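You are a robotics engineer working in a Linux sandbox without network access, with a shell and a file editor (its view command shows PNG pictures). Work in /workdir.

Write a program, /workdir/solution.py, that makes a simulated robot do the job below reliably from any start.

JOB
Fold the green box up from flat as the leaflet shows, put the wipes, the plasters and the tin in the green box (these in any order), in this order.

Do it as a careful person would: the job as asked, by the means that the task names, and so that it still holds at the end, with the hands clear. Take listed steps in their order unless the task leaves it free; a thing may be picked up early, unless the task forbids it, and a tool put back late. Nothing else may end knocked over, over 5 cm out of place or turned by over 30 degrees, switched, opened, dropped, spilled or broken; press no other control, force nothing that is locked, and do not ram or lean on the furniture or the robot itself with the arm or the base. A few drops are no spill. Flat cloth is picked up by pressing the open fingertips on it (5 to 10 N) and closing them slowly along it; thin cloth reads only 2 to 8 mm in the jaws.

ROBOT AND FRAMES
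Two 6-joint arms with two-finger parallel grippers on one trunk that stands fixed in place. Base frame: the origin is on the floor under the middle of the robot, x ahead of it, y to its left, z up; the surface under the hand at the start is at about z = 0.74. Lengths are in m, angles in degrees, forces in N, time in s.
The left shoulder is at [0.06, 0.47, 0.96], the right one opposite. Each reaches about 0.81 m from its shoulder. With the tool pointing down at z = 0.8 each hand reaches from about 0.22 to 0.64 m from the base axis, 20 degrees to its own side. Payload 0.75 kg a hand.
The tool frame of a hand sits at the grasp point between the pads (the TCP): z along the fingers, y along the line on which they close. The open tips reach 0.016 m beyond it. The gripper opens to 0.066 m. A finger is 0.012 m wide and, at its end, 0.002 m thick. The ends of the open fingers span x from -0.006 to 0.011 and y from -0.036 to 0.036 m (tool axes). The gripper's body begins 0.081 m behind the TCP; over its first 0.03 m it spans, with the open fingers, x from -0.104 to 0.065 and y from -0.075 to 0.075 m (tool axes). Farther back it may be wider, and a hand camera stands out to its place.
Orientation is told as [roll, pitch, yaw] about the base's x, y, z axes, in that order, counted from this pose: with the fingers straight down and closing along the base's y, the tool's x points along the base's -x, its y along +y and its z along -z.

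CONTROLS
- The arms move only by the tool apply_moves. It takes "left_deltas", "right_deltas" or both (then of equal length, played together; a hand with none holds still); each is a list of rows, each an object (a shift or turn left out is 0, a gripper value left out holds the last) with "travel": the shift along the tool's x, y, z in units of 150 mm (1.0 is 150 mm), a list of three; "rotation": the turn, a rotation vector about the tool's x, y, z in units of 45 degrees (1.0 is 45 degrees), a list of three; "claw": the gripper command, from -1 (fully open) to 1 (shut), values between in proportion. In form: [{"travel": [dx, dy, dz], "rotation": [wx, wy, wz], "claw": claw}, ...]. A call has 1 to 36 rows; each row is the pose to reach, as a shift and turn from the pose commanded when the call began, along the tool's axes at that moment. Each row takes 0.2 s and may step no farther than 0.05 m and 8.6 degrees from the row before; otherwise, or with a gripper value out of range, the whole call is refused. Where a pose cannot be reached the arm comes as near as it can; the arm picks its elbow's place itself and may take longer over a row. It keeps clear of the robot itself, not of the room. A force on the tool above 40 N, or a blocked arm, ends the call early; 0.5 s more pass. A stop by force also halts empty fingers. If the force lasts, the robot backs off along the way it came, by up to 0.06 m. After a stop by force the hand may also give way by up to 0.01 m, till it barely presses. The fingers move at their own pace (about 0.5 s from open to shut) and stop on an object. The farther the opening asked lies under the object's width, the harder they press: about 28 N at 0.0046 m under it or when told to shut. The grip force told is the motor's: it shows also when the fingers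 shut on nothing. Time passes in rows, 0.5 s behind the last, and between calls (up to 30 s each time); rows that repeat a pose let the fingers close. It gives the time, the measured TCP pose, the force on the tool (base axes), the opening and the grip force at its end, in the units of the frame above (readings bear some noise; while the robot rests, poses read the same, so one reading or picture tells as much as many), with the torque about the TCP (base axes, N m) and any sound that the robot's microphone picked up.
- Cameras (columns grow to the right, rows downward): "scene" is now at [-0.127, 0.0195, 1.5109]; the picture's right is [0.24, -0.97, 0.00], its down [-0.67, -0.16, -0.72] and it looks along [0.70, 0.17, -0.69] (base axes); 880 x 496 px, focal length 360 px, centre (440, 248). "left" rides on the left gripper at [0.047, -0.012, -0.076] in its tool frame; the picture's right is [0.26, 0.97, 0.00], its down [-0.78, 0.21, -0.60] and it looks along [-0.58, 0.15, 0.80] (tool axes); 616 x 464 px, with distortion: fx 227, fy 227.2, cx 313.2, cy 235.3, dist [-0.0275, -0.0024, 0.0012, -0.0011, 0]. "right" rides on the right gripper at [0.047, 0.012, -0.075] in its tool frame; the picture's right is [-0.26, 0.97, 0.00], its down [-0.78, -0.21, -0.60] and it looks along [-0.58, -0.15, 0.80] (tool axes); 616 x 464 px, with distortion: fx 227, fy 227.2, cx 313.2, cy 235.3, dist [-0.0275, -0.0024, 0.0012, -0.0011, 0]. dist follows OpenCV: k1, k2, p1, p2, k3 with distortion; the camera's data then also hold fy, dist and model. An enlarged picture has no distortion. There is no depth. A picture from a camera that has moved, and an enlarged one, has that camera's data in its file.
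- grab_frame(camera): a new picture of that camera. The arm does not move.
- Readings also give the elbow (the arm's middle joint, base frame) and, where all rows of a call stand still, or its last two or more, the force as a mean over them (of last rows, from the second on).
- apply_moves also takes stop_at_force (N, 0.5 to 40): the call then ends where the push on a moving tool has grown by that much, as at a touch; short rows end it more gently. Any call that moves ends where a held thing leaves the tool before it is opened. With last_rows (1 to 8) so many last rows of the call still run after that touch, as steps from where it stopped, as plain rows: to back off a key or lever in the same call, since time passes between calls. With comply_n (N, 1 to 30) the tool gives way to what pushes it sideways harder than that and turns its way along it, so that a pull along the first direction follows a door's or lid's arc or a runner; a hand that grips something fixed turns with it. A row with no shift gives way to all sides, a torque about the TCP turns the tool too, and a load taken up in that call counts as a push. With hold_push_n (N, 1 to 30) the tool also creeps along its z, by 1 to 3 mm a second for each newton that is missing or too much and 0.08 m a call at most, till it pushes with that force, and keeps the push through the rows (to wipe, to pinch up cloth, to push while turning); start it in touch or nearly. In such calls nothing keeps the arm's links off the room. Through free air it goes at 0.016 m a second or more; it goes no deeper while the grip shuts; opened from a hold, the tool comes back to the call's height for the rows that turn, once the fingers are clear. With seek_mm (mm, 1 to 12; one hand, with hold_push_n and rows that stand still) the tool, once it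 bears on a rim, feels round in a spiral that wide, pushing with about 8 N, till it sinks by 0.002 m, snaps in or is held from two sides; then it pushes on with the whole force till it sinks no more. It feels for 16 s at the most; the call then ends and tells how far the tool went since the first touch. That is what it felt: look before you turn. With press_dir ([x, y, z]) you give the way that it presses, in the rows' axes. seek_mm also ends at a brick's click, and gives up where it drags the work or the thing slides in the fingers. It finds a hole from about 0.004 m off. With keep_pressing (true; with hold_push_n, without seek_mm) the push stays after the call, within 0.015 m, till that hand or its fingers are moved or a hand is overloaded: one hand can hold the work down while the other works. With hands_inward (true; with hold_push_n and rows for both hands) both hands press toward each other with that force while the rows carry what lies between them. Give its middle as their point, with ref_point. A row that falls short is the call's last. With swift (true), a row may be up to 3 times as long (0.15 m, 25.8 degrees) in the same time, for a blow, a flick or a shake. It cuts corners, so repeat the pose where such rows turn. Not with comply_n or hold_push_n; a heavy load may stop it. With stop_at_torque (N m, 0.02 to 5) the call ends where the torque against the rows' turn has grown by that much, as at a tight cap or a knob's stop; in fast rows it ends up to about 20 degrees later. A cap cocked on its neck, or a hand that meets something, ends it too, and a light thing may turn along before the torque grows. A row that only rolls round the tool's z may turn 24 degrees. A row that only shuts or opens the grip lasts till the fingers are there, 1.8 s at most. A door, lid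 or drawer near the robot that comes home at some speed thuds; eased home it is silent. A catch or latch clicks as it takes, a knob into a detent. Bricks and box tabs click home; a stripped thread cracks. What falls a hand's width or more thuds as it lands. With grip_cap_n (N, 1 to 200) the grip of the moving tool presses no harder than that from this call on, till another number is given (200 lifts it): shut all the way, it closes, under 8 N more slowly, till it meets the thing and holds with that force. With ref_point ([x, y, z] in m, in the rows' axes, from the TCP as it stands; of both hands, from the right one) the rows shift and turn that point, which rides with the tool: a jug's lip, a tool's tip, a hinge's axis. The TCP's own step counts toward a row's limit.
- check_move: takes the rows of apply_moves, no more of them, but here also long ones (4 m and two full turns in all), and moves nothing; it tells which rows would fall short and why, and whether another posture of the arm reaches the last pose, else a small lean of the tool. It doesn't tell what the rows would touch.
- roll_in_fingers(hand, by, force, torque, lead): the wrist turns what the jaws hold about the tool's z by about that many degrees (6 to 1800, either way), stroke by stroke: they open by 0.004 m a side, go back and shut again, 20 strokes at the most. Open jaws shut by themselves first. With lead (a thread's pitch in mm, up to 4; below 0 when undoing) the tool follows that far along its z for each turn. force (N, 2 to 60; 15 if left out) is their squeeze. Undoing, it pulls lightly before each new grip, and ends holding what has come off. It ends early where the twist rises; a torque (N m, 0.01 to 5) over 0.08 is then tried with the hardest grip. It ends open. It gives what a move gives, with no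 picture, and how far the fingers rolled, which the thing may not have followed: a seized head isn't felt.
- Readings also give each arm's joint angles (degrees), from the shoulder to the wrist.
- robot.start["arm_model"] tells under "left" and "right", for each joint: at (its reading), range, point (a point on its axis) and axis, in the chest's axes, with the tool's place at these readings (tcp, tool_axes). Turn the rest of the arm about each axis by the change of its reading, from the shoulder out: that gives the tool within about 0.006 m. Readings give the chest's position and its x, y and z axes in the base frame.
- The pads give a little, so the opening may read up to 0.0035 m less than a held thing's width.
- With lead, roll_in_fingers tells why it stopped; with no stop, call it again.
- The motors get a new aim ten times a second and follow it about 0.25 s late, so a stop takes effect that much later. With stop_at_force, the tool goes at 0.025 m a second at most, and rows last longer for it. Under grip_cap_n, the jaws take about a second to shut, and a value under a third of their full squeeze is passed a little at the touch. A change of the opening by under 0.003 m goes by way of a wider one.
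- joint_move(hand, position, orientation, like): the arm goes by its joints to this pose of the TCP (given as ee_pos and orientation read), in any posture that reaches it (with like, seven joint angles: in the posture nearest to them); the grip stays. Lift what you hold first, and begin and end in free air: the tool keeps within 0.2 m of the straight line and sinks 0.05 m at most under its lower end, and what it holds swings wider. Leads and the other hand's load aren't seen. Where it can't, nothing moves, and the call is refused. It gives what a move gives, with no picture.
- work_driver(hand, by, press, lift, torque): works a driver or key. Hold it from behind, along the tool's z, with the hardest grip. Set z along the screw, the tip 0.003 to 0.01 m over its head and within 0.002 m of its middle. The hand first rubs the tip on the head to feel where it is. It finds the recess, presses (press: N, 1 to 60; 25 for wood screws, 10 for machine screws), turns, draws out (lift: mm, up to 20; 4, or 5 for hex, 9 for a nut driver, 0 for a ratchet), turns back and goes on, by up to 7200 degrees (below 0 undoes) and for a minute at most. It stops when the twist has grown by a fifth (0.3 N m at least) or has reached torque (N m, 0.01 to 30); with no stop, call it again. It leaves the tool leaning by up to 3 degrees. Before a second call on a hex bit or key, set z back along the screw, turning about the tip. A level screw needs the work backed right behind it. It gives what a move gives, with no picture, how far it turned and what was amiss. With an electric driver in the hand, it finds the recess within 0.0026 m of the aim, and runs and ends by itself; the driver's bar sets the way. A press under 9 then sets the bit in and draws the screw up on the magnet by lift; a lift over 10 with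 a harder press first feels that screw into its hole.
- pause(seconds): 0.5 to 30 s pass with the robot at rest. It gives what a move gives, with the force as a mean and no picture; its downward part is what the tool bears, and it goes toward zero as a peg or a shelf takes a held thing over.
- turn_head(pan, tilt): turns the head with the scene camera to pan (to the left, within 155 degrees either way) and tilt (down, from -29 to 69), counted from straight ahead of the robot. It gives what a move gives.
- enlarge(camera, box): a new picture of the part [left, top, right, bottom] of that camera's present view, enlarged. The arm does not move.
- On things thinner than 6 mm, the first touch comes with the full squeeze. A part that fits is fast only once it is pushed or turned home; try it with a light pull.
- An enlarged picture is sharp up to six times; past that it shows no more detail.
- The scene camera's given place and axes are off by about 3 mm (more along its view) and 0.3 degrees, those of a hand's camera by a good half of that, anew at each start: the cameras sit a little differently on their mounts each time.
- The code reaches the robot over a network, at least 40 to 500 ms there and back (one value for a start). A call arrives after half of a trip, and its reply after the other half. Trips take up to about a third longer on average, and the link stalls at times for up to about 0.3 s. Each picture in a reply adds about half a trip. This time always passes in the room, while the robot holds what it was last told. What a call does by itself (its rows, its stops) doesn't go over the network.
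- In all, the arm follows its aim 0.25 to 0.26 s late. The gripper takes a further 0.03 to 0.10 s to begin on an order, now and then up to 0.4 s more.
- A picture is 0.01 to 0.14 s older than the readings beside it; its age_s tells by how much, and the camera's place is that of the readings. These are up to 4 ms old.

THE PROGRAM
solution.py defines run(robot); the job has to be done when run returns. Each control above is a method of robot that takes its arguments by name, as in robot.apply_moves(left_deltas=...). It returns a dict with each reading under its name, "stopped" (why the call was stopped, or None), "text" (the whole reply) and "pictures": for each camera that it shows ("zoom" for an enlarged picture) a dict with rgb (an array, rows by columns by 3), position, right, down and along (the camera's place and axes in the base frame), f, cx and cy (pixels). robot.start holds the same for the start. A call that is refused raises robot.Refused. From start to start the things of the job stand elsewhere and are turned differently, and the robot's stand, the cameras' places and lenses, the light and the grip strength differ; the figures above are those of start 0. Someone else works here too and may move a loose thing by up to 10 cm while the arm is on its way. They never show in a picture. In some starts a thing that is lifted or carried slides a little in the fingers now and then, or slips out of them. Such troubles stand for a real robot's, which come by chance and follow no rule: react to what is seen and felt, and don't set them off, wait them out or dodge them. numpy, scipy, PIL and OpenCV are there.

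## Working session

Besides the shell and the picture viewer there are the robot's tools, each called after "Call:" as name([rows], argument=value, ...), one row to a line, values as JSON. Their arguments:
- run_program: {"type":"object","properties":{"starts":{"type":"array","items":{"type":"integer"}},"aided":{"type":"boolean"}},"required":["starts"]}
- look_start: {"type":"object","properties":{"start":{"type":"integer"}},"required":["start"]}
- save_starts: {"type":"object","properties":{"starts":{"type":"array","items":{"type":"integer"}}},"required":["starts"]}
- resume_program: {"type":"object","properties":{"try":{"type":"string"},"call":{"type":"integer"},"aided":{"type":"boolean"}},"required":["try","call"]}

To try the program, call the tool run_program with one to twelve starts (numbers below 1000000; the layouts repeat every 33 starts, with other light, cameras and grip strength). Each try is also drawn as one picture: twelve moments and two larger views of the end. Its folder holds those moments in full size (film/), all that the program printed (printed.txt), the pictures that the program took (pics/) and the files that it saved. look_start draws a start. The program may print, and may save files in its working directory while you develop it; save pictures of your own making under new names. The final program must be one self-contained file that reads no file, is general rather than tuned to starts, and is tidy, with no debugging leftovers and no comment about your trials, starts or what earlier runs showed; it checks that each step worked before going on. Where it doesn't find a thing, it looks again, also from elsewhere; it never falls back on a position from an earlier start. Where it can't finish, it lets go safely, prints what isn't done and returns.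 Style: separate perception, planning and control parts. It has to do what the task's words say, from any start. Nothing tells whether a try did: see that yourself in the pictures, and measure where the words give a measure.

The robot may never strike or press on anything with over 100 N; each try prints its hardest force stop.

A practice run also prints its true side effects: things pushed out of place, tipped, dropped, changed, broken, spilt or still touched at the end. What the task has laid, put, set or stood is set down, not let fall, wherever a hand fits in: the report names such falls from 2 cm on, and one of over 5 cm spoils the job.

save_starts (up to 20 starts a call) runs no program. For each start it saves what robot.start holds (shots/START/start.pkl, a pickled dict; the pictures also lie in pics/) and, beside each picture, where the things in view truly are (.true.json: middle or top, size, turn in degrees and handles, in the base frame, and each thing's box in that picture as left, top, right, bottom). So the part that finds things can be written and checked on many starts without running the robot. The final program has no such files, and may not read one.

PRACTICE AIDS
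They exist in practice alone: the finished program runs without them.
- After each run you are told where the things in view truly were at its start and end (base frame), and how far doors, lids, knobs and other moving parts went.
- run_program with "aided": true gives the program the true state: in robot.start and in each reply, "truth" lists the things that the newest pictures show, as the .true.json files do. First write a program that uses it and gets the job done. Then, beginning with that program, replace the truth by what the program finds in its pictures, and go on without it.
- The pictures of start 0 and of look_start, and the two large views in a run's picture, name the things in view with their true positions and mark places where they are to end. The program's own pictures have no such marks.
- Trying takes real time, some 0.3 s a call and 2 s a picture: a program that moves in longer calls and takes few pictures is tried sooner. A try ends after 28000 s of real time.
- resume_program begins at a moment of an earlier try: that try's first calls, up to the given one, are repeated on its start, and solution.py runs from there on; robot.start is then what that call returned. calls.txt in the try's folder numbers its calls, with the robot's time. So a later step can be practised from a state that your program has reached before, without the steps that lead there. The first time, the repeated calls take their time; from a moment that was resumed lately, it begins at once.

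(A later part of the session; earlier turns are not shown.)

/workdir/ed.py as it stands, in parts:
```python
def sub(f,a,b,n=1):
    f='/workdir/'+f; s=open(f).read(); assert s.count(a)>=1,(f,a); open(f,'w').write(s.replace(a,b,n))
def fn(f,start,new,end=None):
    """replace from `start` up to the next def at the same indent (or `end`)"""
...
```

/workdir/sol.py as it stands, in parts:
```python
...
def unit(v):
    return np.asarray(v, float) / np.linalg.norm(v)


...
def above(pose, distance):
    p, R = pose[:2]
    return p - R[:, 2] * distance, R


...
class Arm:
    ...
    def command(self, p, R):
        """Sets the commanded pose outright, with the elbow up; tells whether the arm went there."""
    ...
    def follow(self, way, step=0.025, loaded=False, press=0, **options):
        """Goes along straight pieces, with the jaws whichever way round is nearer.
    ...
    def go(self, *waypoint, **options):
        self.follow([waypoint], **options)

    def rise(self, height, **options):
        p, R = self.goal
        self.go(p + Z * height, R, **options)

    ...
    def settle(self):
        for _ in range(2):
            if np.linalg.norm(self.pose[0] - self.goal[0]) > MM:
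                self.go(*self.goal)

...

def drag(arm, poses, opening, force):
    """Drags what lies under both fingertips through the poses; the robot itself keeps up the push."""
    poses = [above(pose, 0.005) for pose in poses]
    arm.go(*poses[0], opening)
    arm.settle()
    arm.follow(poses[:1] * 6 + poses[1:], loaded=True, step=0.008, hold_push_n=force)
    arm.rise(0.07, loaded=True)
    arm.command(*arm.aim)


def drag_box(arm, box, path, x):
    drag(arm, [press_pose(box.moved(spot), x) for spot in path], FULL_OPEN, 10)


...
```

```bash
cd /workdir; cat src/e_plan.py; cat build.py
```

```text
# ---------------------------------------------------------------------------------------------
# PLANNING
# ---------------------------------------------------------------------------------------------

TRAVEL_Z = TABLE_Z + 0.115
INNER, BETWEEN = -1, 0
WALL_BEND, EAR_BEND, TIPPING = 155, 155, 100
PUSH_OVER = ((-6, 86, -10, 66), (-32, 76, -18, 66), (-38, 69, -26, 66), (-38, 68, -28, 46))
ROLL_IN, ROLL_CURLED = (tuple((x, z, roll, (2.5 - x) / np.cos(roll * RAD)) for x, z, roll in keys) for keys in (
    ((-39, 60, -26), (-37, 49, -20), (-33, 40, -14), (-35, 28, -6), (-34, 18, 0), (-27, 14, 0), (-20, 15, 0),
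     (-14, 17, 0), (-10, 21, 0)),
    ((-20, 69, -30), (-16, 64, -28), (-13.8, 58, -18), (-11.3, 51, -6), (-7.9, 44, 2), (-7.9, 30, 2))))


def above(pose, distance):
    p, R = pose[:2]
    return p - R[:, 2] * distance, R


def at_height(pose, z, slant=0.0):
    """The pose straight above another, or drawn back a little toward the side that the hand leans to."""
    p, R = pose[:2]
    return p + (z - p[2]) * (Z - slant * R[:, 2] * [1, 1, 0]), R


class Section:
    """The upright plane across a crease of the base: x outward from the crease and z up, in millimetres."""

    def __init__(self, box, side):
        outward = SIGN[side] * (Y if side in "FB" else X)
        self.origin = box.point("base", outward * [HALF_LENGTH, HALF_WIDTH, 0] * MM)
        self.outward = box.R @ outward
        self.axis, self.upright = np.cross(self.outward, Z), tool_axes(-Z, self.outward)

    def measure(self, point):
        return (point - self.origin) @ self.outward / MM, (point[2] - self.origin[2]) / MM

    def hold(self, finger, x, z, roll, width):
        """The waypoint with this fingertip at (x, z); a positive roll lifts the outer finger."""
        lean = rot(self.axis, roll)
        offset = self.outward * x + Z * z - finger * lean @ self.outward * width / 2
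        return self.origin + offset * MM, lean @ self.upright, width * MM

    def path(self, finger, *keys):
        """Waypoints from key to key, each (x, z, roll, width)."""
        way = []
        for a, b in zip(np.array(keys), np.array(keys[1:])):
            x, z, roll, width = np.abs(b - a)
            count = int(max(1, width // 4, np.ceil(roll / 5), np.ceil(np.hypot(x, z) / 5)))
            way += [self.hold(finger, *key) for key in np.linspace(a, b, count + 1)[1:]]
        return way


def press_pose(box, x):
    """Both open fingertips on the flat card, x along the box."""
    return box.point("base", [x * MM, 0, CARD / 2]), box.R @ R_DOWN


def bend_pose(box, wall, angle):
    return Section(box, wall).hold(BETWEEN, *polar(46, angle), np.clip(angle - 90, -15, 38), 0)[:2]


def ear_pose(box, ear, angle):
    box, sx, sy = box.folded(**{ear: angle}), SIGN[ear[0]], SIGN[ear[1]]
    R = box.frames[ear][1]
    return box.point(ear, np.array([134 * sx, 96 * sy, 0]) * MM), tool_axes(-sy * R[:, 1], R[:, 2])


def wall_grasp(box, wall, x=0, height=32, pitch=0):
    """A hold on a long wall, with the hand's camera toward the side that the hand leans to."""
    R, sy = box.frames[wall][1], SIGN[wall]
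    axes = tool_axes(R @ [np.sin(pitch * RAD), -sy * np.cos(pitch * RAD), 0], R[:, 2])
    axes = axes @ HALF_TURN if axes[:, 0] @ R[:, 0] * pitch > 0 else axes
    return box.point(wall, np.array([x, sy * (HALF_WIDTH + height), 0]) * MM), axes


def tipped(box, end, angle, points):
    """Points of the box when it is tipped onto one end, and the turn that takes them there."""
    crease, lean = Section(box, end).origin, rot(box.R[:, 1] * SIGN[end], angle)
    return crease + (points - crease) @ lean.T + Z * 2 * MM * min(1, angle / 20), lean


def tip_pose(box, end, wall, angle):
    p, R = wall_grasp(box, wall, 20 * SIGN[end], 22, 40 * SIGN[end])
    p, lean = tipped(box, end, angle, p)
    return p, lean @ R


def anchor_pose(box, end, lean, x, z, roll=0):
    """Both fingertips side by side over one end, with the hand leaning outward and its camera looking in."""
    section = Section(box, end)
    R = rot(box.R[:, 0], roll) @ rot(section.axis, -lean) @ tool_axes(-Z, section.axis)
    return section.origin + (section.outward * x + Z * z) * MM, R


def ear_hold(box, end, lean, along):
    """The waypoint with a fingertip on the sloping top of each ear of one end, this far along the ears."""
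    front, back = (box.point(end + wall, np.array([(95 + along) * SIGN[end], (132.5 - 0.532 * along) * SIGN[wall], 0]) * MM)
                   for wall in "FB")
    apart = np.linalg.norm(back - front)
    roll = np.arcsin((back - front)[2] / apart) / RAD
    return (front + back) / 2, anchor_pose(box, end, lean, 0, 0, roll)[1], apart - 0.002


def end_pose(box, end, z):
    """The fingers astride the double wall of one end."""
    return Section(box, end).hold(BETWEEN, -3.2, z, 0, 0)[:2]


def is_curled(box, end):
    return box.angle[end + "t"] + box.angle[end + "i"] > 85


def lift_keys(box, end):
    """Keys that come down behind a raised flap and carry it up along its arc."""
    if is_curled(box, end):
        arc = [polar(48, angle) + polar(66, 145) + [3, 0] for angle in np.linspace(box.angle[end + "o"] - 20, 70, 4)]
        return [(*point, -35, 66) for point in [arc[0] + [0, 55], *arc]] + [PUSH_OVER[-1]]
    x, z = Section(box, end).measure(box.point(end + "i", X * SIGN[end] * 0.2192))
    slope = np.arctan2(z, x) / RAD
    arc = [polar(np.hypot(x, z), angle) + [2, -16] for angle in np.linspace(slope, max(slope, 60), 3)]
    points = [(x + 14, max(z + 25, 110)), (x + 14, z - 16), *arc]
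    return [(*point, -18, 66) for point in points] + [PUSH_OVER[0]]


def other(side):
    return {"L": "R", "R": "L", "F": "B", "B": "F"}[side]


class Way:
    """One way to do a step: the hand's key poses for a given box, the first of them in free air.

    support: points that have to lie on the table; swept: for each later key, points of the box that swing through the air.
    """

    def __init__(self, hand, keys, flip=False, support=(), swept=(), **options):
        self.hand, self.options, self.support, self.swept = hand, options, np.array(support), np.array(swept)
        self.points = np.array([key[0] for key in keys])
        self.points[0, 2] = max(self.points[0, 2], TRAVEL_Z)
        self.axes = np.array([key[1] for key in keys]) @ (HALF_TURN if flip else np.eye(3))

    def start(self, box):
        return box.R @ self.points[0] + box.p * [1, 1, 0], box.R @ self.axes[0]


def either_way(hand, keys, **options):
    return [Way(hand, keys, flip, **options) for flip in (False, True)]


def far_corners(box, part, angles):
    """For each angle of a wall or an ear, the corners of the ears that swing widest with it."""
    ears = [ear for ear in EARS if ear.endswith(part)]
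    return [np.concatenate([box.folded(**{part: angle}).point(ear, PANELS[ear]["corners"][3:]) for ear in ears])
            for angle in angles]


def lift_ways(box, wall):
    section = Section(box, wall)
    keys = [section.hold(INNER, -4.5, z, roll, 66) for z, roll in ((70, 0), (0, -2), (0, 20), (0, 45))]
    return [either_way("left", keys, support=[section.origin + section.outward * 0.06],
                       swept=far_corners(box, wall, (35, 60, 100)))]


def bend_ways(box, wall):
    angles = (box.angle[wall], 90, 128, WALL_BEND)
    keys = [bend_pose(box, wall, angle) for angle in angles]
    return [either_way("left", [above(keys[0], 0.06)] + keys, swept=far_corners(box, wall, angles))]


def ear_ways(box, ear):
    keys = [ear_pose(box, ear, angle) for angle in np.linspace(box.angle[ear], EAR_BEND, 5)]
    return [either_way("left", [above(keys[0], 0.07)] + keys)]


def tip_ways(box, end):
    far = other(end)
    outline = np.concatenate([box.point(name, PANELS[name]["corners"]) for name in (far + "i", far + "F", far + "B")])
    angles = np.linspace(0, TIPPING, 5)
    rising = [box.folded(**{end + "o": angle}).point(end + "i", PANELS[end + "i"]["corners"]) for angle in (14, 22, 30)]
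    swept = [np.concatenate([tipped(box, end, angle, outline)[0], *rising]) for angle in angles]
    support = [box.point("base", X * SIGN[end] * 0.15)]
    ways = []
    for wall in "FB":
        keys = [tip_pose(box, end, wall, angle) for angle in angles]
        ways.append(Way("left", [above(keys[0], 0.08)] + keys, support=support, swept=swept, wall=wall))
    return [ways]


def tuck_ways(box, end):
    section, keys = Section(box, end), [*lift_keys(box, end)[:2], *PUSH_OVER[::2], *ROLL_IN[2::3]]
    anchors = [Way("right", [anchor_pose(box, other(end), lean, x, z) for x, z in ((15, 105), (0, 38))], lean=lean)
               for lean in (9, 14, 19)]
    return [either_way("left", [section.hold(INNER, *key) for key in keys]), anchors]


def press_ways(box, end):
    return [either_way("left", [end_pose(box, end, z) for z in (125, 15)])]


def carry_ways(box):
    """Ways to move the box: by a wall that stands, or by pressing on the card, which cannot turn it."""
    grasps = [(wall_grasp(box, wall, height=36), dict(wall=wall)) for wall in "FB" if box.angle[wall] > 56]
    presses = [(press_pose(box, x), dict(x=x)) for x in (0, -65, 65, -190, 190) if len(grasps) < 2]
    return [way for pose, options in grasps + presses for way in either_way("left", [above(pose, 0.07), pose], **options)]


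class Step:
    """One fold: its kind, the part that it works on, and the crease angles that it should leave."""

    def __init__(self, kind, part, result):
        self.kind, self.part, self.result, self.name = kind, part, result, f"{kind} {part}"
        self.touches = ALL_PARTS if kind == "tuck" else (part,)

    def has_advanced(self, before, after):
        if self.kind in ("tuck", "press"):
            return is_locked(after, self.part)
        return all(after.angle[name] > before.angle[name] + 3 for name in self.result)

    def ways(self, box):
        """For each hand that takes part, its possible ways, with the box at the origin."""
        build = {"pinch": lift_ways, "raise": lift_ways, "bend": bend_ways, "ear": ear_ways, "tip": tip_ways,
                 "tuck": tuck_ways, "press": press_ways}[self.kind]
        return build(box.moved([0, 0, 0]), self.part)


def locked_angles(end):
    return {end + part: angle for part, angle in zip("otiFB", (89.5, 80, 99, 89.5, 89.5))}


def curled_angles(end):
    return {end + part: angle for part, angle in zip("oti", (50, 39, 65))}


def is_locked(box, end):
    return box.angle[end + "o"] > 80 and box.angle[end + "t"] + box.angle[end + "i"] > 165


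def sprung_back(box):
    """The angles to which the creases return when the hands leave the box."""
    free = [end for end in "LR" if not is_locked(box, end)]
    most = {end + part: angle for end in free for part, angle in zip("oFB", (50, 79, 79))}
    most |= dict.fromkeys("FB", 77) if len(free) == 2 else {}
    return {name: min(box.angle[name], angle) for name, angle in most.items()}


def folds_to_do(box, latched=()):
    """The folds still missing, in the leaflet's order; those within one group may come in any order."""
    angle, groups = box.angle, []
    begun = any(angle[ear] > 40 for ear in EARS)
    for wall in sorted("FB", key=lambda name: -angle[name]):
        stages = (("pinch", 33, min(0.6 * angle[wall] + 20, 38)), ("raise", 48, 57), ("bend", 60 if begun else 70, 77))
        groups += [[Step(kind, wall, {wall: result})] for kind, done, result in stages if angle[wall] < done]
    ends = [end for end in "LR" if end not in latched and not is_locked(box, end)]
    groups.append([Step("ear", ear, {ear: 76}) for ear in EARS if ear[0] in ends and angle[ear] < 62])
    groups.append([Step("tip", end, {end + "o": 42}) for end in ends if angle[end + "o"] < 27])
    groups.append([Step("press", end, {}) for end in "LR" if end not in ends and end not in latched])
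    away = box.R[:, 0] @ (box.p - SHOULDER["right"])
    for end in sorted(ends, key=lambda name: -SIGN[name] * away):
        groups.append([Step("tuck", end, dict(locked_angles(end), F=86, B=86))])
    return [group for group in groups if group]


SLOTS = {"tin": (58, -12, 0), "plasters": (5, 15, 90), "wipes": (-47, 0, 90)}
TIP_HEIGHT, BODY = 0.011, 0.097
PITCHES, ROLLS = (0, 12, -12, 24, -24, 34, -34, 42, -42), (0, 9, -9, 15, -15, 19, -19)
PLAYS, RELEASE = (0.018, 0.011, 0.007), 0.006


def gripper_points(opening):
    """Points on the backs of the fingers and round the gripper's body, in tool axes from the fingertips."""
    fingers = [(sx * (0.008 + 0.1 * up), sy * (opening / 2 + 0.002 + 0.25 * up), -up)
               for up in np.linspace(0, BODY, 13) for sx in (-1, 0, 1) for sy in (-1, 1)]
    underside = [(x, -BODY) for x in np.linspace(-0.108, 0.061, 20)]
    flanks = [(x, -BODY - up) for x in (-0.108, 0.061) for up in np.linspace(0.01, 0.09, 9)]
    return np.array(fingers + [(x, y, z) for x, z in underside + flanks for y in (-0.035, 0, 0.035)])


class Grasp:
    """A hold across a thing: the hand's spin about the upright, its lean along and across the jaws, its opening."""

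    def __init__(self, thing, spin=0, pitch=0, roll=0, play=RELEASE):
        self.spin, self.pitch, self.roll, self.opening = spin, pitch, roll, min(thing.size[1] + play, FULL_OPEN)
        self.dip = self.opening / 2 * abs(np.sin(roll * RAD))
        self.height = max(TIP_HEIGHT, 0.003 + self.dip)
        self.play = (self.opening * np.cos(roll * RAD) - thing.size[1]) / 2
        self.fits = self.height + self.dip < thing.size[2] - 0.0055 and self.play > 0.0029 + self.dip / 8

    def pose(self, thing):
        R = rot(Z, thing.yaw + self.spin) @ R_DOWN @ rot(X, self.roll) @ rot(Y, self.pitch)
        depth = (thing.size[2] - self.height) / 2
        return np.r_[thing.p[:2], thing.top - depth] + R[:, 2] * depth / -R[2, 2], R

    def hover(self, thing, z):
        return at_height(self.pose(thing), z, 0.4)

    def points(self, thing):
        p, R = self.pose(thing)
        return p + gripper_points(self.opening) @ R.T


def free_slot(thing, packed):
    """The thing in the box at the origin, as near to its slot as leaves room for it and for the fingers."""
    x, y, yaw = SLOTS[thing.name]
    centres = np.stack(np.meshgrid(np.arange(-64, 65, 2), np.arange(-36, 37, 3), [0]), -1).reshape(-1, 3) * MM
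    away, found = np.linalg.norm(centres - np.array([x, y, 0]) * MM, axis=1), []
    for quarter in (0, 1):
        middle = thing.placed(Z * (FLOOR_Z + (CARD + thing.size[2]) / 2), rot(Z, yaw + 90 * quarter))
        filling = middle.p + (middle.edges()[::3] - middle.p) / 2
        P = centres[:, None] + np.r_[middle.edges()[::2], filling, Grasp(thing).points(middle)[:42]]
        room = np.min([Box(np.zeros(15)).room_inside(P)] + [body.distance(P) for body in packed], 0).min(1)
        rating = np.minimum(room, 0.003) - 0.03 * away - 0.002 * quarter
        found.append((rating.max(), middle.placed(middle.p + centres[rating.argmax()], middle.R)))
    return max(found, key=lambda option: option[0])[1]


ORIGIN = np.zeros(3), np.eye(3)


def frame_of(box):
    return box.p * [1, 1, 0], box.R


def lies_in(box, thing):
    """Whether the thing lies on the floor of the box."""
    return box.room_inside(thing.p) > 0.014 and thing.bottom < FLOOR_Z + 0.012 and thing.tilt < 15


def releases(slot, pitch):
    """The holds with this lean by which a thing can be set into its slot without the hand meeting a wall."""
    holds = [Grasp(slot, spin, pitch) for spin in (0, 180)]
    return [hold for hold in holds if Box(np.zeros(15)).distance(hold.points(slot)).min() > -0.002]


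def pull_ways(thing, shift):
    """Ways to draw a thing along under both fingertips."""
    top = np.r_[thing.p[:2], thing.top]
    turns = [Grasp(thing, spin, pitch).pose(thing)[1] for pitch in PITCHES for spin in (90, 270)]
    return [Way(hand, [(top, R), (top, R), (top + shift, R)]) for R in turns for hand in SHOULDER]


class Packing:
    """Putting one of the goods into its slot by one of the given grasps; a step like the folds."""

    def __init__(self, thing, grasps, slot):
        self.thing, self.grasps, self.slot, self.name, self.result = thing, grasps, slot, f"pack the {thing.name}", {}

    def ways(self, box):
        return [[Way(hand, [release.pose(self.slot)] * 2, grasp=grasp, release=release)
                 for hand, grasp in self.grasps for release in releases(self.slot, grasp.pitch)]]


HAND_PARTS = np.array([(-93, 0, -131, 42), (57, -12, -99, 22), (0, 40, -86, 55), (0, -40, -86, 55), (0, 0, -169, 61),
                       (0, 36, -16, 30), (0, -36, -16, 30)]) * MM
WRIST_PARTS, FINGER_PARTS, LINK_RADIUS = HAND_PARTS[4:5], HAND_PARTS[5:], 0.04
MIDDLE, PULL = np.array([0.42, 0.0, 0.0]), 0.035
JOINT_LOW, JOINT_HIGH = np.array([[-175, -104, 2, -175, 6, -175], [175, 70, 178, 175, 126, 175]])
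JOINT_WORTH = np.array([3, 3, 3, 3, 2, 5]) * MM
DECK_FRONT, LOW_TOP, TALL_TOP = 0.157, 0.785, 1.02
ENOUGH, WANTED = 0.010, 0.022


def read_map(field, P):
    cells = np.clip(np.round(cell_of(P)).astype(int), 0, np.array(field.shape) - 1)
    return field[cells[..., 0], cells[..., 1]]


def at_spots(spots, points):
    """Points given for a box at the origin, for the box at each spot (x, y, yaw); also the spots' turns."""
    turns = Rotation.from_rotvec(spots[:, 2:] * Z, degrees=True).as_matrix()
    return points @ turns.transpose(0, 2, 1) + spots[:, None] * [1, 1, 0], turns


class Planner:
    """Rates poses and places for the box by their margin: the least room to any limit, in metres."""

    def __init__(self, rig, table):
        self.rig, self.table, self.setbacks, self.missed = rig, table, [], []

    def clearance(self, P, low_top=LOW_TOP):
        x, y, z = np.moveaxis(P, -1, 0)
        deck = gap(x - DECK_FRONT, np.abs(z - 0.796) - 0.026)
        off_axis = np.hypot(x - 0.06, np.abs(y) - 0.47)
        posts = np.minimum(gap(off_axis - 0.092, np.abs(z - 0.852) - 0.032), gap(off_axis - 0.03, np.abs(z - 0.95) - 0.07))
        low, tall = gap(read_map(self.table.to_low, P), z - low_top), gap(read_map(self.table.to_tall, P), z - TALL_TOP)
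        return np.minimum(np.minimum(deck, posts), np.minimum(low, tall))

    def pose_margin(self, hand, p, R, parts=HAND_PARTS):
        """Margin of a run of poses (the last array axis but the poses' own), and points on the arm's links."""
        q, spare, wrist, elbow = self.rig.belief.as_read(hand, p - R @ TIP, R)
        joints = (np.minimum(q - JOINT_LOW, JOINT_HIGH - q) * JOINT_WORTH).min(-1)
        room = self.clearance(p[..., None, :] + parts[:, :3] @ np.swapaxes(R, -1, -2)) - parts[:, 3]
        links = elbow[..., None, :] + (wrist - elbow)[..., None, :] * np.linspace(0, 1, 5)[:, None]
        near_limit = 4 * np.minimum(spare, joints + 0.006) - 0.018
        margin = np.minimum.reduce([spare, joints, near_limit, room.min(-1) + 0.005, self.clearance(links).min(-1) - LINK_RADIUS])
        smooth = (np.abs(np.diff(q, axis=-2)) < 100).all((-1, -2))
        return np.where(smooth, margin.min(-1), -1), links

    def is_clear(self, hand, path):
        """Whether a way through these joint angles keeps the hand as free as its two ends do, or free."""
        p, R = (np.array(part) for part in zip(*(chain(hand, q)[:2] for q in path)))
        parts = (p + R @ TIP)[:, None] + HAND_PARTS[:, :3] @ R.transpose(0, 2, 1)
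        room = (self.clearance(parts) - HAND_PARTS[:, 3]).min(1)
        return room.min() > min(room[0], room[-1], 0.01) - 0.008

    def way_margin(self, way, spots):
        p, turns = at_spots(spots, way.points)
        margin, links = self.pose_margin(way.hand, p, turns[:, None] @ way.axes)
        if len(way.support):
            margin = np.minimum(margin, read_map(self.table.to_rim, at_spots(spots, way.support)[0]).min(1))
        if len(way.swept):
            near = np.flatnonzero(margin > -0.02)
            swept = at_spots(spots[near], way.swept.reshape(-1, 3))[0].reshape(len(near), *way.swept.shape[:2], 1, 3)
            apart = np.linalg.norm(swept - links[near, 1:, None], axis=-1).min((1, 2, 3), initial=1) - LINK_RADIUS
            margin[near] = np.minimum.reduce([margin[near], apart, self.clearance(swept).min((1, 2, 3), initial=1)])
        return margin

    def aversion(self, step, spots):
        """A limit on the margin that is zero around the spots where this step has gone wrong."""
        apart = [np.linalg.norm(spots[:, :2] - spot[:2], axis=1) + np.abs(wrap(spots[:, 2] - spot[2])) * 1.5 * MM
                 for name, spot in self.setbacks if name == step.name]
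        return np.maximum(np.min(apart + [np.ones(len(spots))], 0) - 0.02, 0)

    def step_margin(self, step, box, spots):
        hands = [np.max([self.way_margin(way, spots) for way in ways], 0) for ways in step.ways(box)]
        return np.min(hands + [self.aversion(step, spots)], 0)

    def best_ways(self, step, box, ample=0.04):
        """The best way for each hand with the box where it is (the first with an ample margin), and their least margin."""
        def rating(way):
            return min(self.way_margin(way, box.state[None, :3])[0], ample)

        ways = [max(ways, key=rating) for ways in step.ways(box)]
        return ways, min(*map(rating, ways), self.aversion(step, box.state[None, :3])[0])

    def grasps(self, thing, bodies, pitches):
        """The best holds (hand, grasp) that keep clear of the other bodies, the most upright and roomy first."""
        plays = PLAYS if min(body.distance(thing.edges()).min() for body in bodies) < 0.025 else PLAYS[:1]
        grasps = [Grasp(thing, spin, pitch, roll, play) for spin in range(0, 360, 30 if thing.round else 180)
                  for pitch in pitches for roll in (ROLLS[:1] if thing.round else ROLLS) for play in plays]
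        if not (grasps := [grasp for grasp in grasps if grasp.fits]):
            return []
        keys = np.array([(grasp.pose(thing)[0], grasp.hover(thing, TRAVEL_Z)[0]) for grasp in grasps])
        axes = np.array([[grasp.pose(thing)[1]] * 2 for grasp in grasps])
        P = np.array([grasp.points(thing) for grasp in grasps])
        apart = np.min([body.distance(P) for body in bodies], 0).min(1)
        fingers = self.clearance(keys[:, :1] + FINGER_PARTS[:, :3] @ axes[:, 0].transpose(0, 2, 1), 0) - FINGER_PARTS[:, 3]
        body = self.clearance(P, np.where(gripper_points(0)[:, 2] < -0.06, LOW_TOP, 0))
        room = np.minimum.reduce([apart, body.min(1), fingers.min(1) - 0.008])
        ease = np.minimum(room + 0.002, [grasp.play for grasp in grasps]) + 0.1 * np.minimum(apart, 0.04)
        ease -= np.array([0.2 * abs(grasp.pitch) + 0.5 * abs(grasp.roll) + 12 * bool(grasp.roll) for grasp in grasps]) * MM
        for missed in (R for name, R in self.missed if name == thing.name):
            ease -= 0.02 * (np.einsum("nij,ij->n", axes[:, 0], missed) > 1 + 2 * np.cos(15 * RAD))
        rated = []
        for hand in SHOULDER:
            margin = self.pose_margin(hand, keys, axes, WRIST_PARTS)[0]
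            rated += [(min(margin[k], 0.025) + ease[k], hand, grasps[k]) for k in np.flatnonzero((margin > 0.002) & (room > -0.002))]
        rated.sort(key=lambda option: -option[0])
        return [(hand, grasp) for rating, hand, grasp in rated[:12] if rating > rated[0][0] - 0.008]

    def pull(self, thing):
        """A way to draw a thing a little toward the middle of the table, or None."""
        for way in pull_ways(thing, unit((MIDDLE - thing.p) * [1, 0.3, 0]) * PULL):
            if self.pose_margin(way.hand, way.points, way.axes, HAND_PARTS[:5])[0] > 0.004:
                return way
        return None

    def room(self, box, spots):
        """Margin of the box itself at each spot."""
        box = box.moved([0, 0, 0])
        outline = at_spots(spots, box.place(EDGE_PANEL, EDGE_POINT)[::5])[0]
        base = at_spots(spots, box.point("base", PANELS["base"]["corners"] * 0.8))[0]
        free = np.minimum(self.clearance(outline), outline[..., 0] - 0.07).min(1)
        return np.minimum(free, read_map(self.table.to_rim, base).min(1) + 0.015)

    def routes(self, box):
        """A grid of spots around the box with, for each way to carry it, the cost and the trail to each spot."""
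        axes = [np.arange(value - np.ceil(max(value - low, 0) / step) * step, max(high, value + step / 2), step)
                for value, low, high, step in ((box.p[0], 0.25, 0.52, 0.015), (box.p[1], -0.1, 0.52, 0.015))]
        spots = np.stack(np.meshgrid(*axes, box.yaw + np.arange(0, 360, 15), indexing="ij"), -1)
        index, spots = np.arange(spots[..., 0].size).reshape(spots.shape[:3]), spots.reshape(-1, 3)
        here, room = np.abs(spots - box.state[:3]).sum(1).argmin(), self.room(box, spots)
        padded = np.pad(index, ((1, 1), (1, 1), (0, 0)), constant_values=-1)
        hops = np.array(np.meshgrid(*[(-1, 0, 1)] * 3)).reshape(3, -1).T
        there = np.array([np.roll(padded, hop, (0, 1, 2))[1:-1, 1:-1].ravel() for hop in hops])
        length = np.linalg.norm(hops, axis=1)[:, None] * 0.015 * (1 + 1000 * np.maximum(0, 0.015 - room))
        usable = np.flatnonzero(room > min(room[here], 0) - 0.005)
        routes = []
        for way in carry_ways(box.moved([0, 0, 0])):
            turning, held, wrist = "wall" in way.options, np.zeros(len(spots), bool), np.zeros(len(spots))
            tried = usable if turning else usable[spots[usable, 2] == box.yaw]
            margin = self.way_margin(way, spots[tried])
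            held[tried] = margin > np.clip(margin[tried == here][0] - 0.001, -0.005, ENOUGH)
            p, turns = at_spots(spots[tried], way.points[-1:])
            wrist[tried] = self.rig.belief.as_read(way.hand, p[:, 0], turns @ way.axes[-1])[0][:, 5]
            linked = (there >= 0) & held & held[there] & (length > 0) & (np.abs(wrist - wrist[there]) < 90)
            graph = csr_matrix((length[linked], (there[linked], np.nonzero(linked)[1])), (len(spots),) * 2)
            cost, trail = dijkstra(graph, indices=here, return_predecessors=True)
            toll = 0 if turning else 0.3 + abs(way.options["x"]) * MM / 2
            routes.append((cost + (toll if held[here] else np.inf), trail, way))
        return spots, routes

    def relocation(self, box, steps):
        """Where to take the box so that as many of the steps as possible fit: way, spots to pass, margin."""
        spots, routes = self.routes(box)
        costs = np.array([cost for cost, _, _ in routes])
        chosen, shape, least = np.flatnonzero(np.isfinite(costs.min(0))), box, None
        if not len(chosen):
            return None, [], -1
        for step in steps:
            after = shape.folded(**step.result)
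            margin = np.minimum(self.step_margin(step, shape, spots[chosen]),
                                np.minimum(self.room(shape, spots[chosen]), self.room(after, spots[chosen])) + 0.005)
            if least is None:
                fits, least = margin >= min(WANTED, margin.max() - 0.002), margin
            elif not (fits := margin >= WANTED).any():
                break
            chosen, least, shape = chosen[fits], np.minimum(least, margin)[fits], after
        best = (np.minimum(least, 0.04) * 20 - costs.min(0)[chosen]).argmax()
        _, trail, way = routes[costs[:, chosen[best]].argmin()]
        path = [chosen[best]]
        while trail[path[0]] >= 0:
            path.insert(0, trail[path[0]])
        path = np.c_[spots[path, :2], np.unwrap(spots[path, 2], period=360)]
        path[1:-1] = (path[:-2] + path[1:-1] + path[2:]) / 3
        return way, path, least[best]

    def view_pose(self, hand, point, roll=0, spin=0):
        """A pose from which the hand's camera looks at the point, or None."""
        heading = np.degrees(np.arctan2(*(point - SHOULDER[hand])[1::-1]))
        for lean in (-5, 5, -15, 15, 25, 35):
            R = rot(Z, heading) @ rot(X, roll) @ rot(Y, -lean) @ rot(Z, spin) @ R_DOWN
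            eye, ray = R @ [0.043, 0, -0.092], R @ [-0.5, 0, 0.87]
            p = point - eye + ray * (TABLE_Z + 0.135 + eye[2] - point[2]) / ray[2]
            if self.pose_margin(hand, p[None], R[None])[0] > WANTED:
                return p, R
        return None
import glob,sys
code=''.join(open(f).read() for f in sorted(glob.glob('/workdir/src/[a-z]_*.py')))
open('/workdir/sol.py','w').write(code)
if 'final' in sys.argv: open('/workdir/solution.py','w').write(code)
```

```bash
cd /workdir; cat > e1.py <<'EOF'
from ed import *
fn('src/g_ctl.py','def drag(','''def drag(arm, poses, opening, force):
    """Slowly drags what lies under both fingertips through the poses, and a little farther since it trails behind."""
    (before, _), (last, R) = poses[-2:]
    poses = [above(pose, 0.005) for pose in poses + [(last + unit(last - before) * 0.008, R)]]
    arm.go(*poses[0], opening)
    arm.settle()
    arm.follow(poses[:1] * 6 + poses[1:], loaded=True, step=0.003, hold_push_n=force)
    arm.rise(0.07, loaded=True)
    arm.command(*arm.aim)
''')
sub('src/g_ctl.py','FULL_OPEN, 10)','FULL_OPEN, 7)')
EOF
cat ed.py; python3 e1.py; python3 build.py; grep -n "def drag" -A14 sol.py; cat stub.py; cp stub.py solution.py; cat lg.sh
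```

```text
def sub(f,a,b,n=1):
    f='/workdir/'+f; s=open(f).read(); assert s.count(a)>=1,(f,a); open(f,'w').write(s.replace(a,b,n))
def fn(f,start,new,end=None):
    """replace from `start` up to the next def at the same indent (or `end`)"""
    import re
    f='/workdir/'+f; s=open(f).read(); i=s.index(start); ind=len(start)-len(start.lstrip())
    if end: j=s.index(end,i+1)
    else:
        m=re.compile(r'\n\n+(?= {0,%d}\S)'%ind).search(s,i)
        j=m.start()+1 if m else len(s)
    open(f,'w').write(s[:i]+new+s[j:])
1645:def drag(arm, poses, opening, force):
1646-    """Slowly drags what lies under both fingertips through the poses, and a little farther since it trails behind."""
1647-    (before, _), (last, R) = poses[-2:]
1648-    poses = [above(pose, 0.005) for pose in poses + [(last + unit(last - before) * 0.008, R)]]
1649-    arm.go(*poses[0], opening)
1650-    arm.settle()
1651-    arm.follow(poses[:1] * 6 + poses[1:], loaded=True, step=0.003, hold_push_n=force)
1652-    arm.rise(0.07, loaded=True)
1653-    arm.command(*arm.aim)
1654-
1655-
1656:def drag_box(arm, box, path, x):
1657-    drag(arm, [press_pose(box.moved(spot), x) for spot in path], FULL_OPEN, 7)
1658-
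1659-
1660-def check_footing(arm):
1661-    if arm.pose[0][2] < arm.goal[0][2] - 0.009:
1662-        raise Interrupted("the fingers have slipped off the card")
1663-
1664-
1665-def hold_ears(arm, box, end, lean):
1666-    """Lands on the sloping tops of two ears and swings them in over the base, pressing harder as they go.
1667-
1668-    Returns how far along the ears the fingertips stand.
1669-    """
1670-    along = next((u for u in range(42, 52) if ear_hold(box, end, lean, u)[2] < FULL_OPEN - MM), 52)
import sys; sys.path.insert(0,'/workdir')
import dv,sol
def run(robot): dv.main(robot)
for r in "$@"; do echo "== $r"; grep -v "^   see\|^   find\|^   rest\|^   hand\|^   put\|^$\|calib\|left the tool" runs/$r/log.txt | cut -c1-140; done
```

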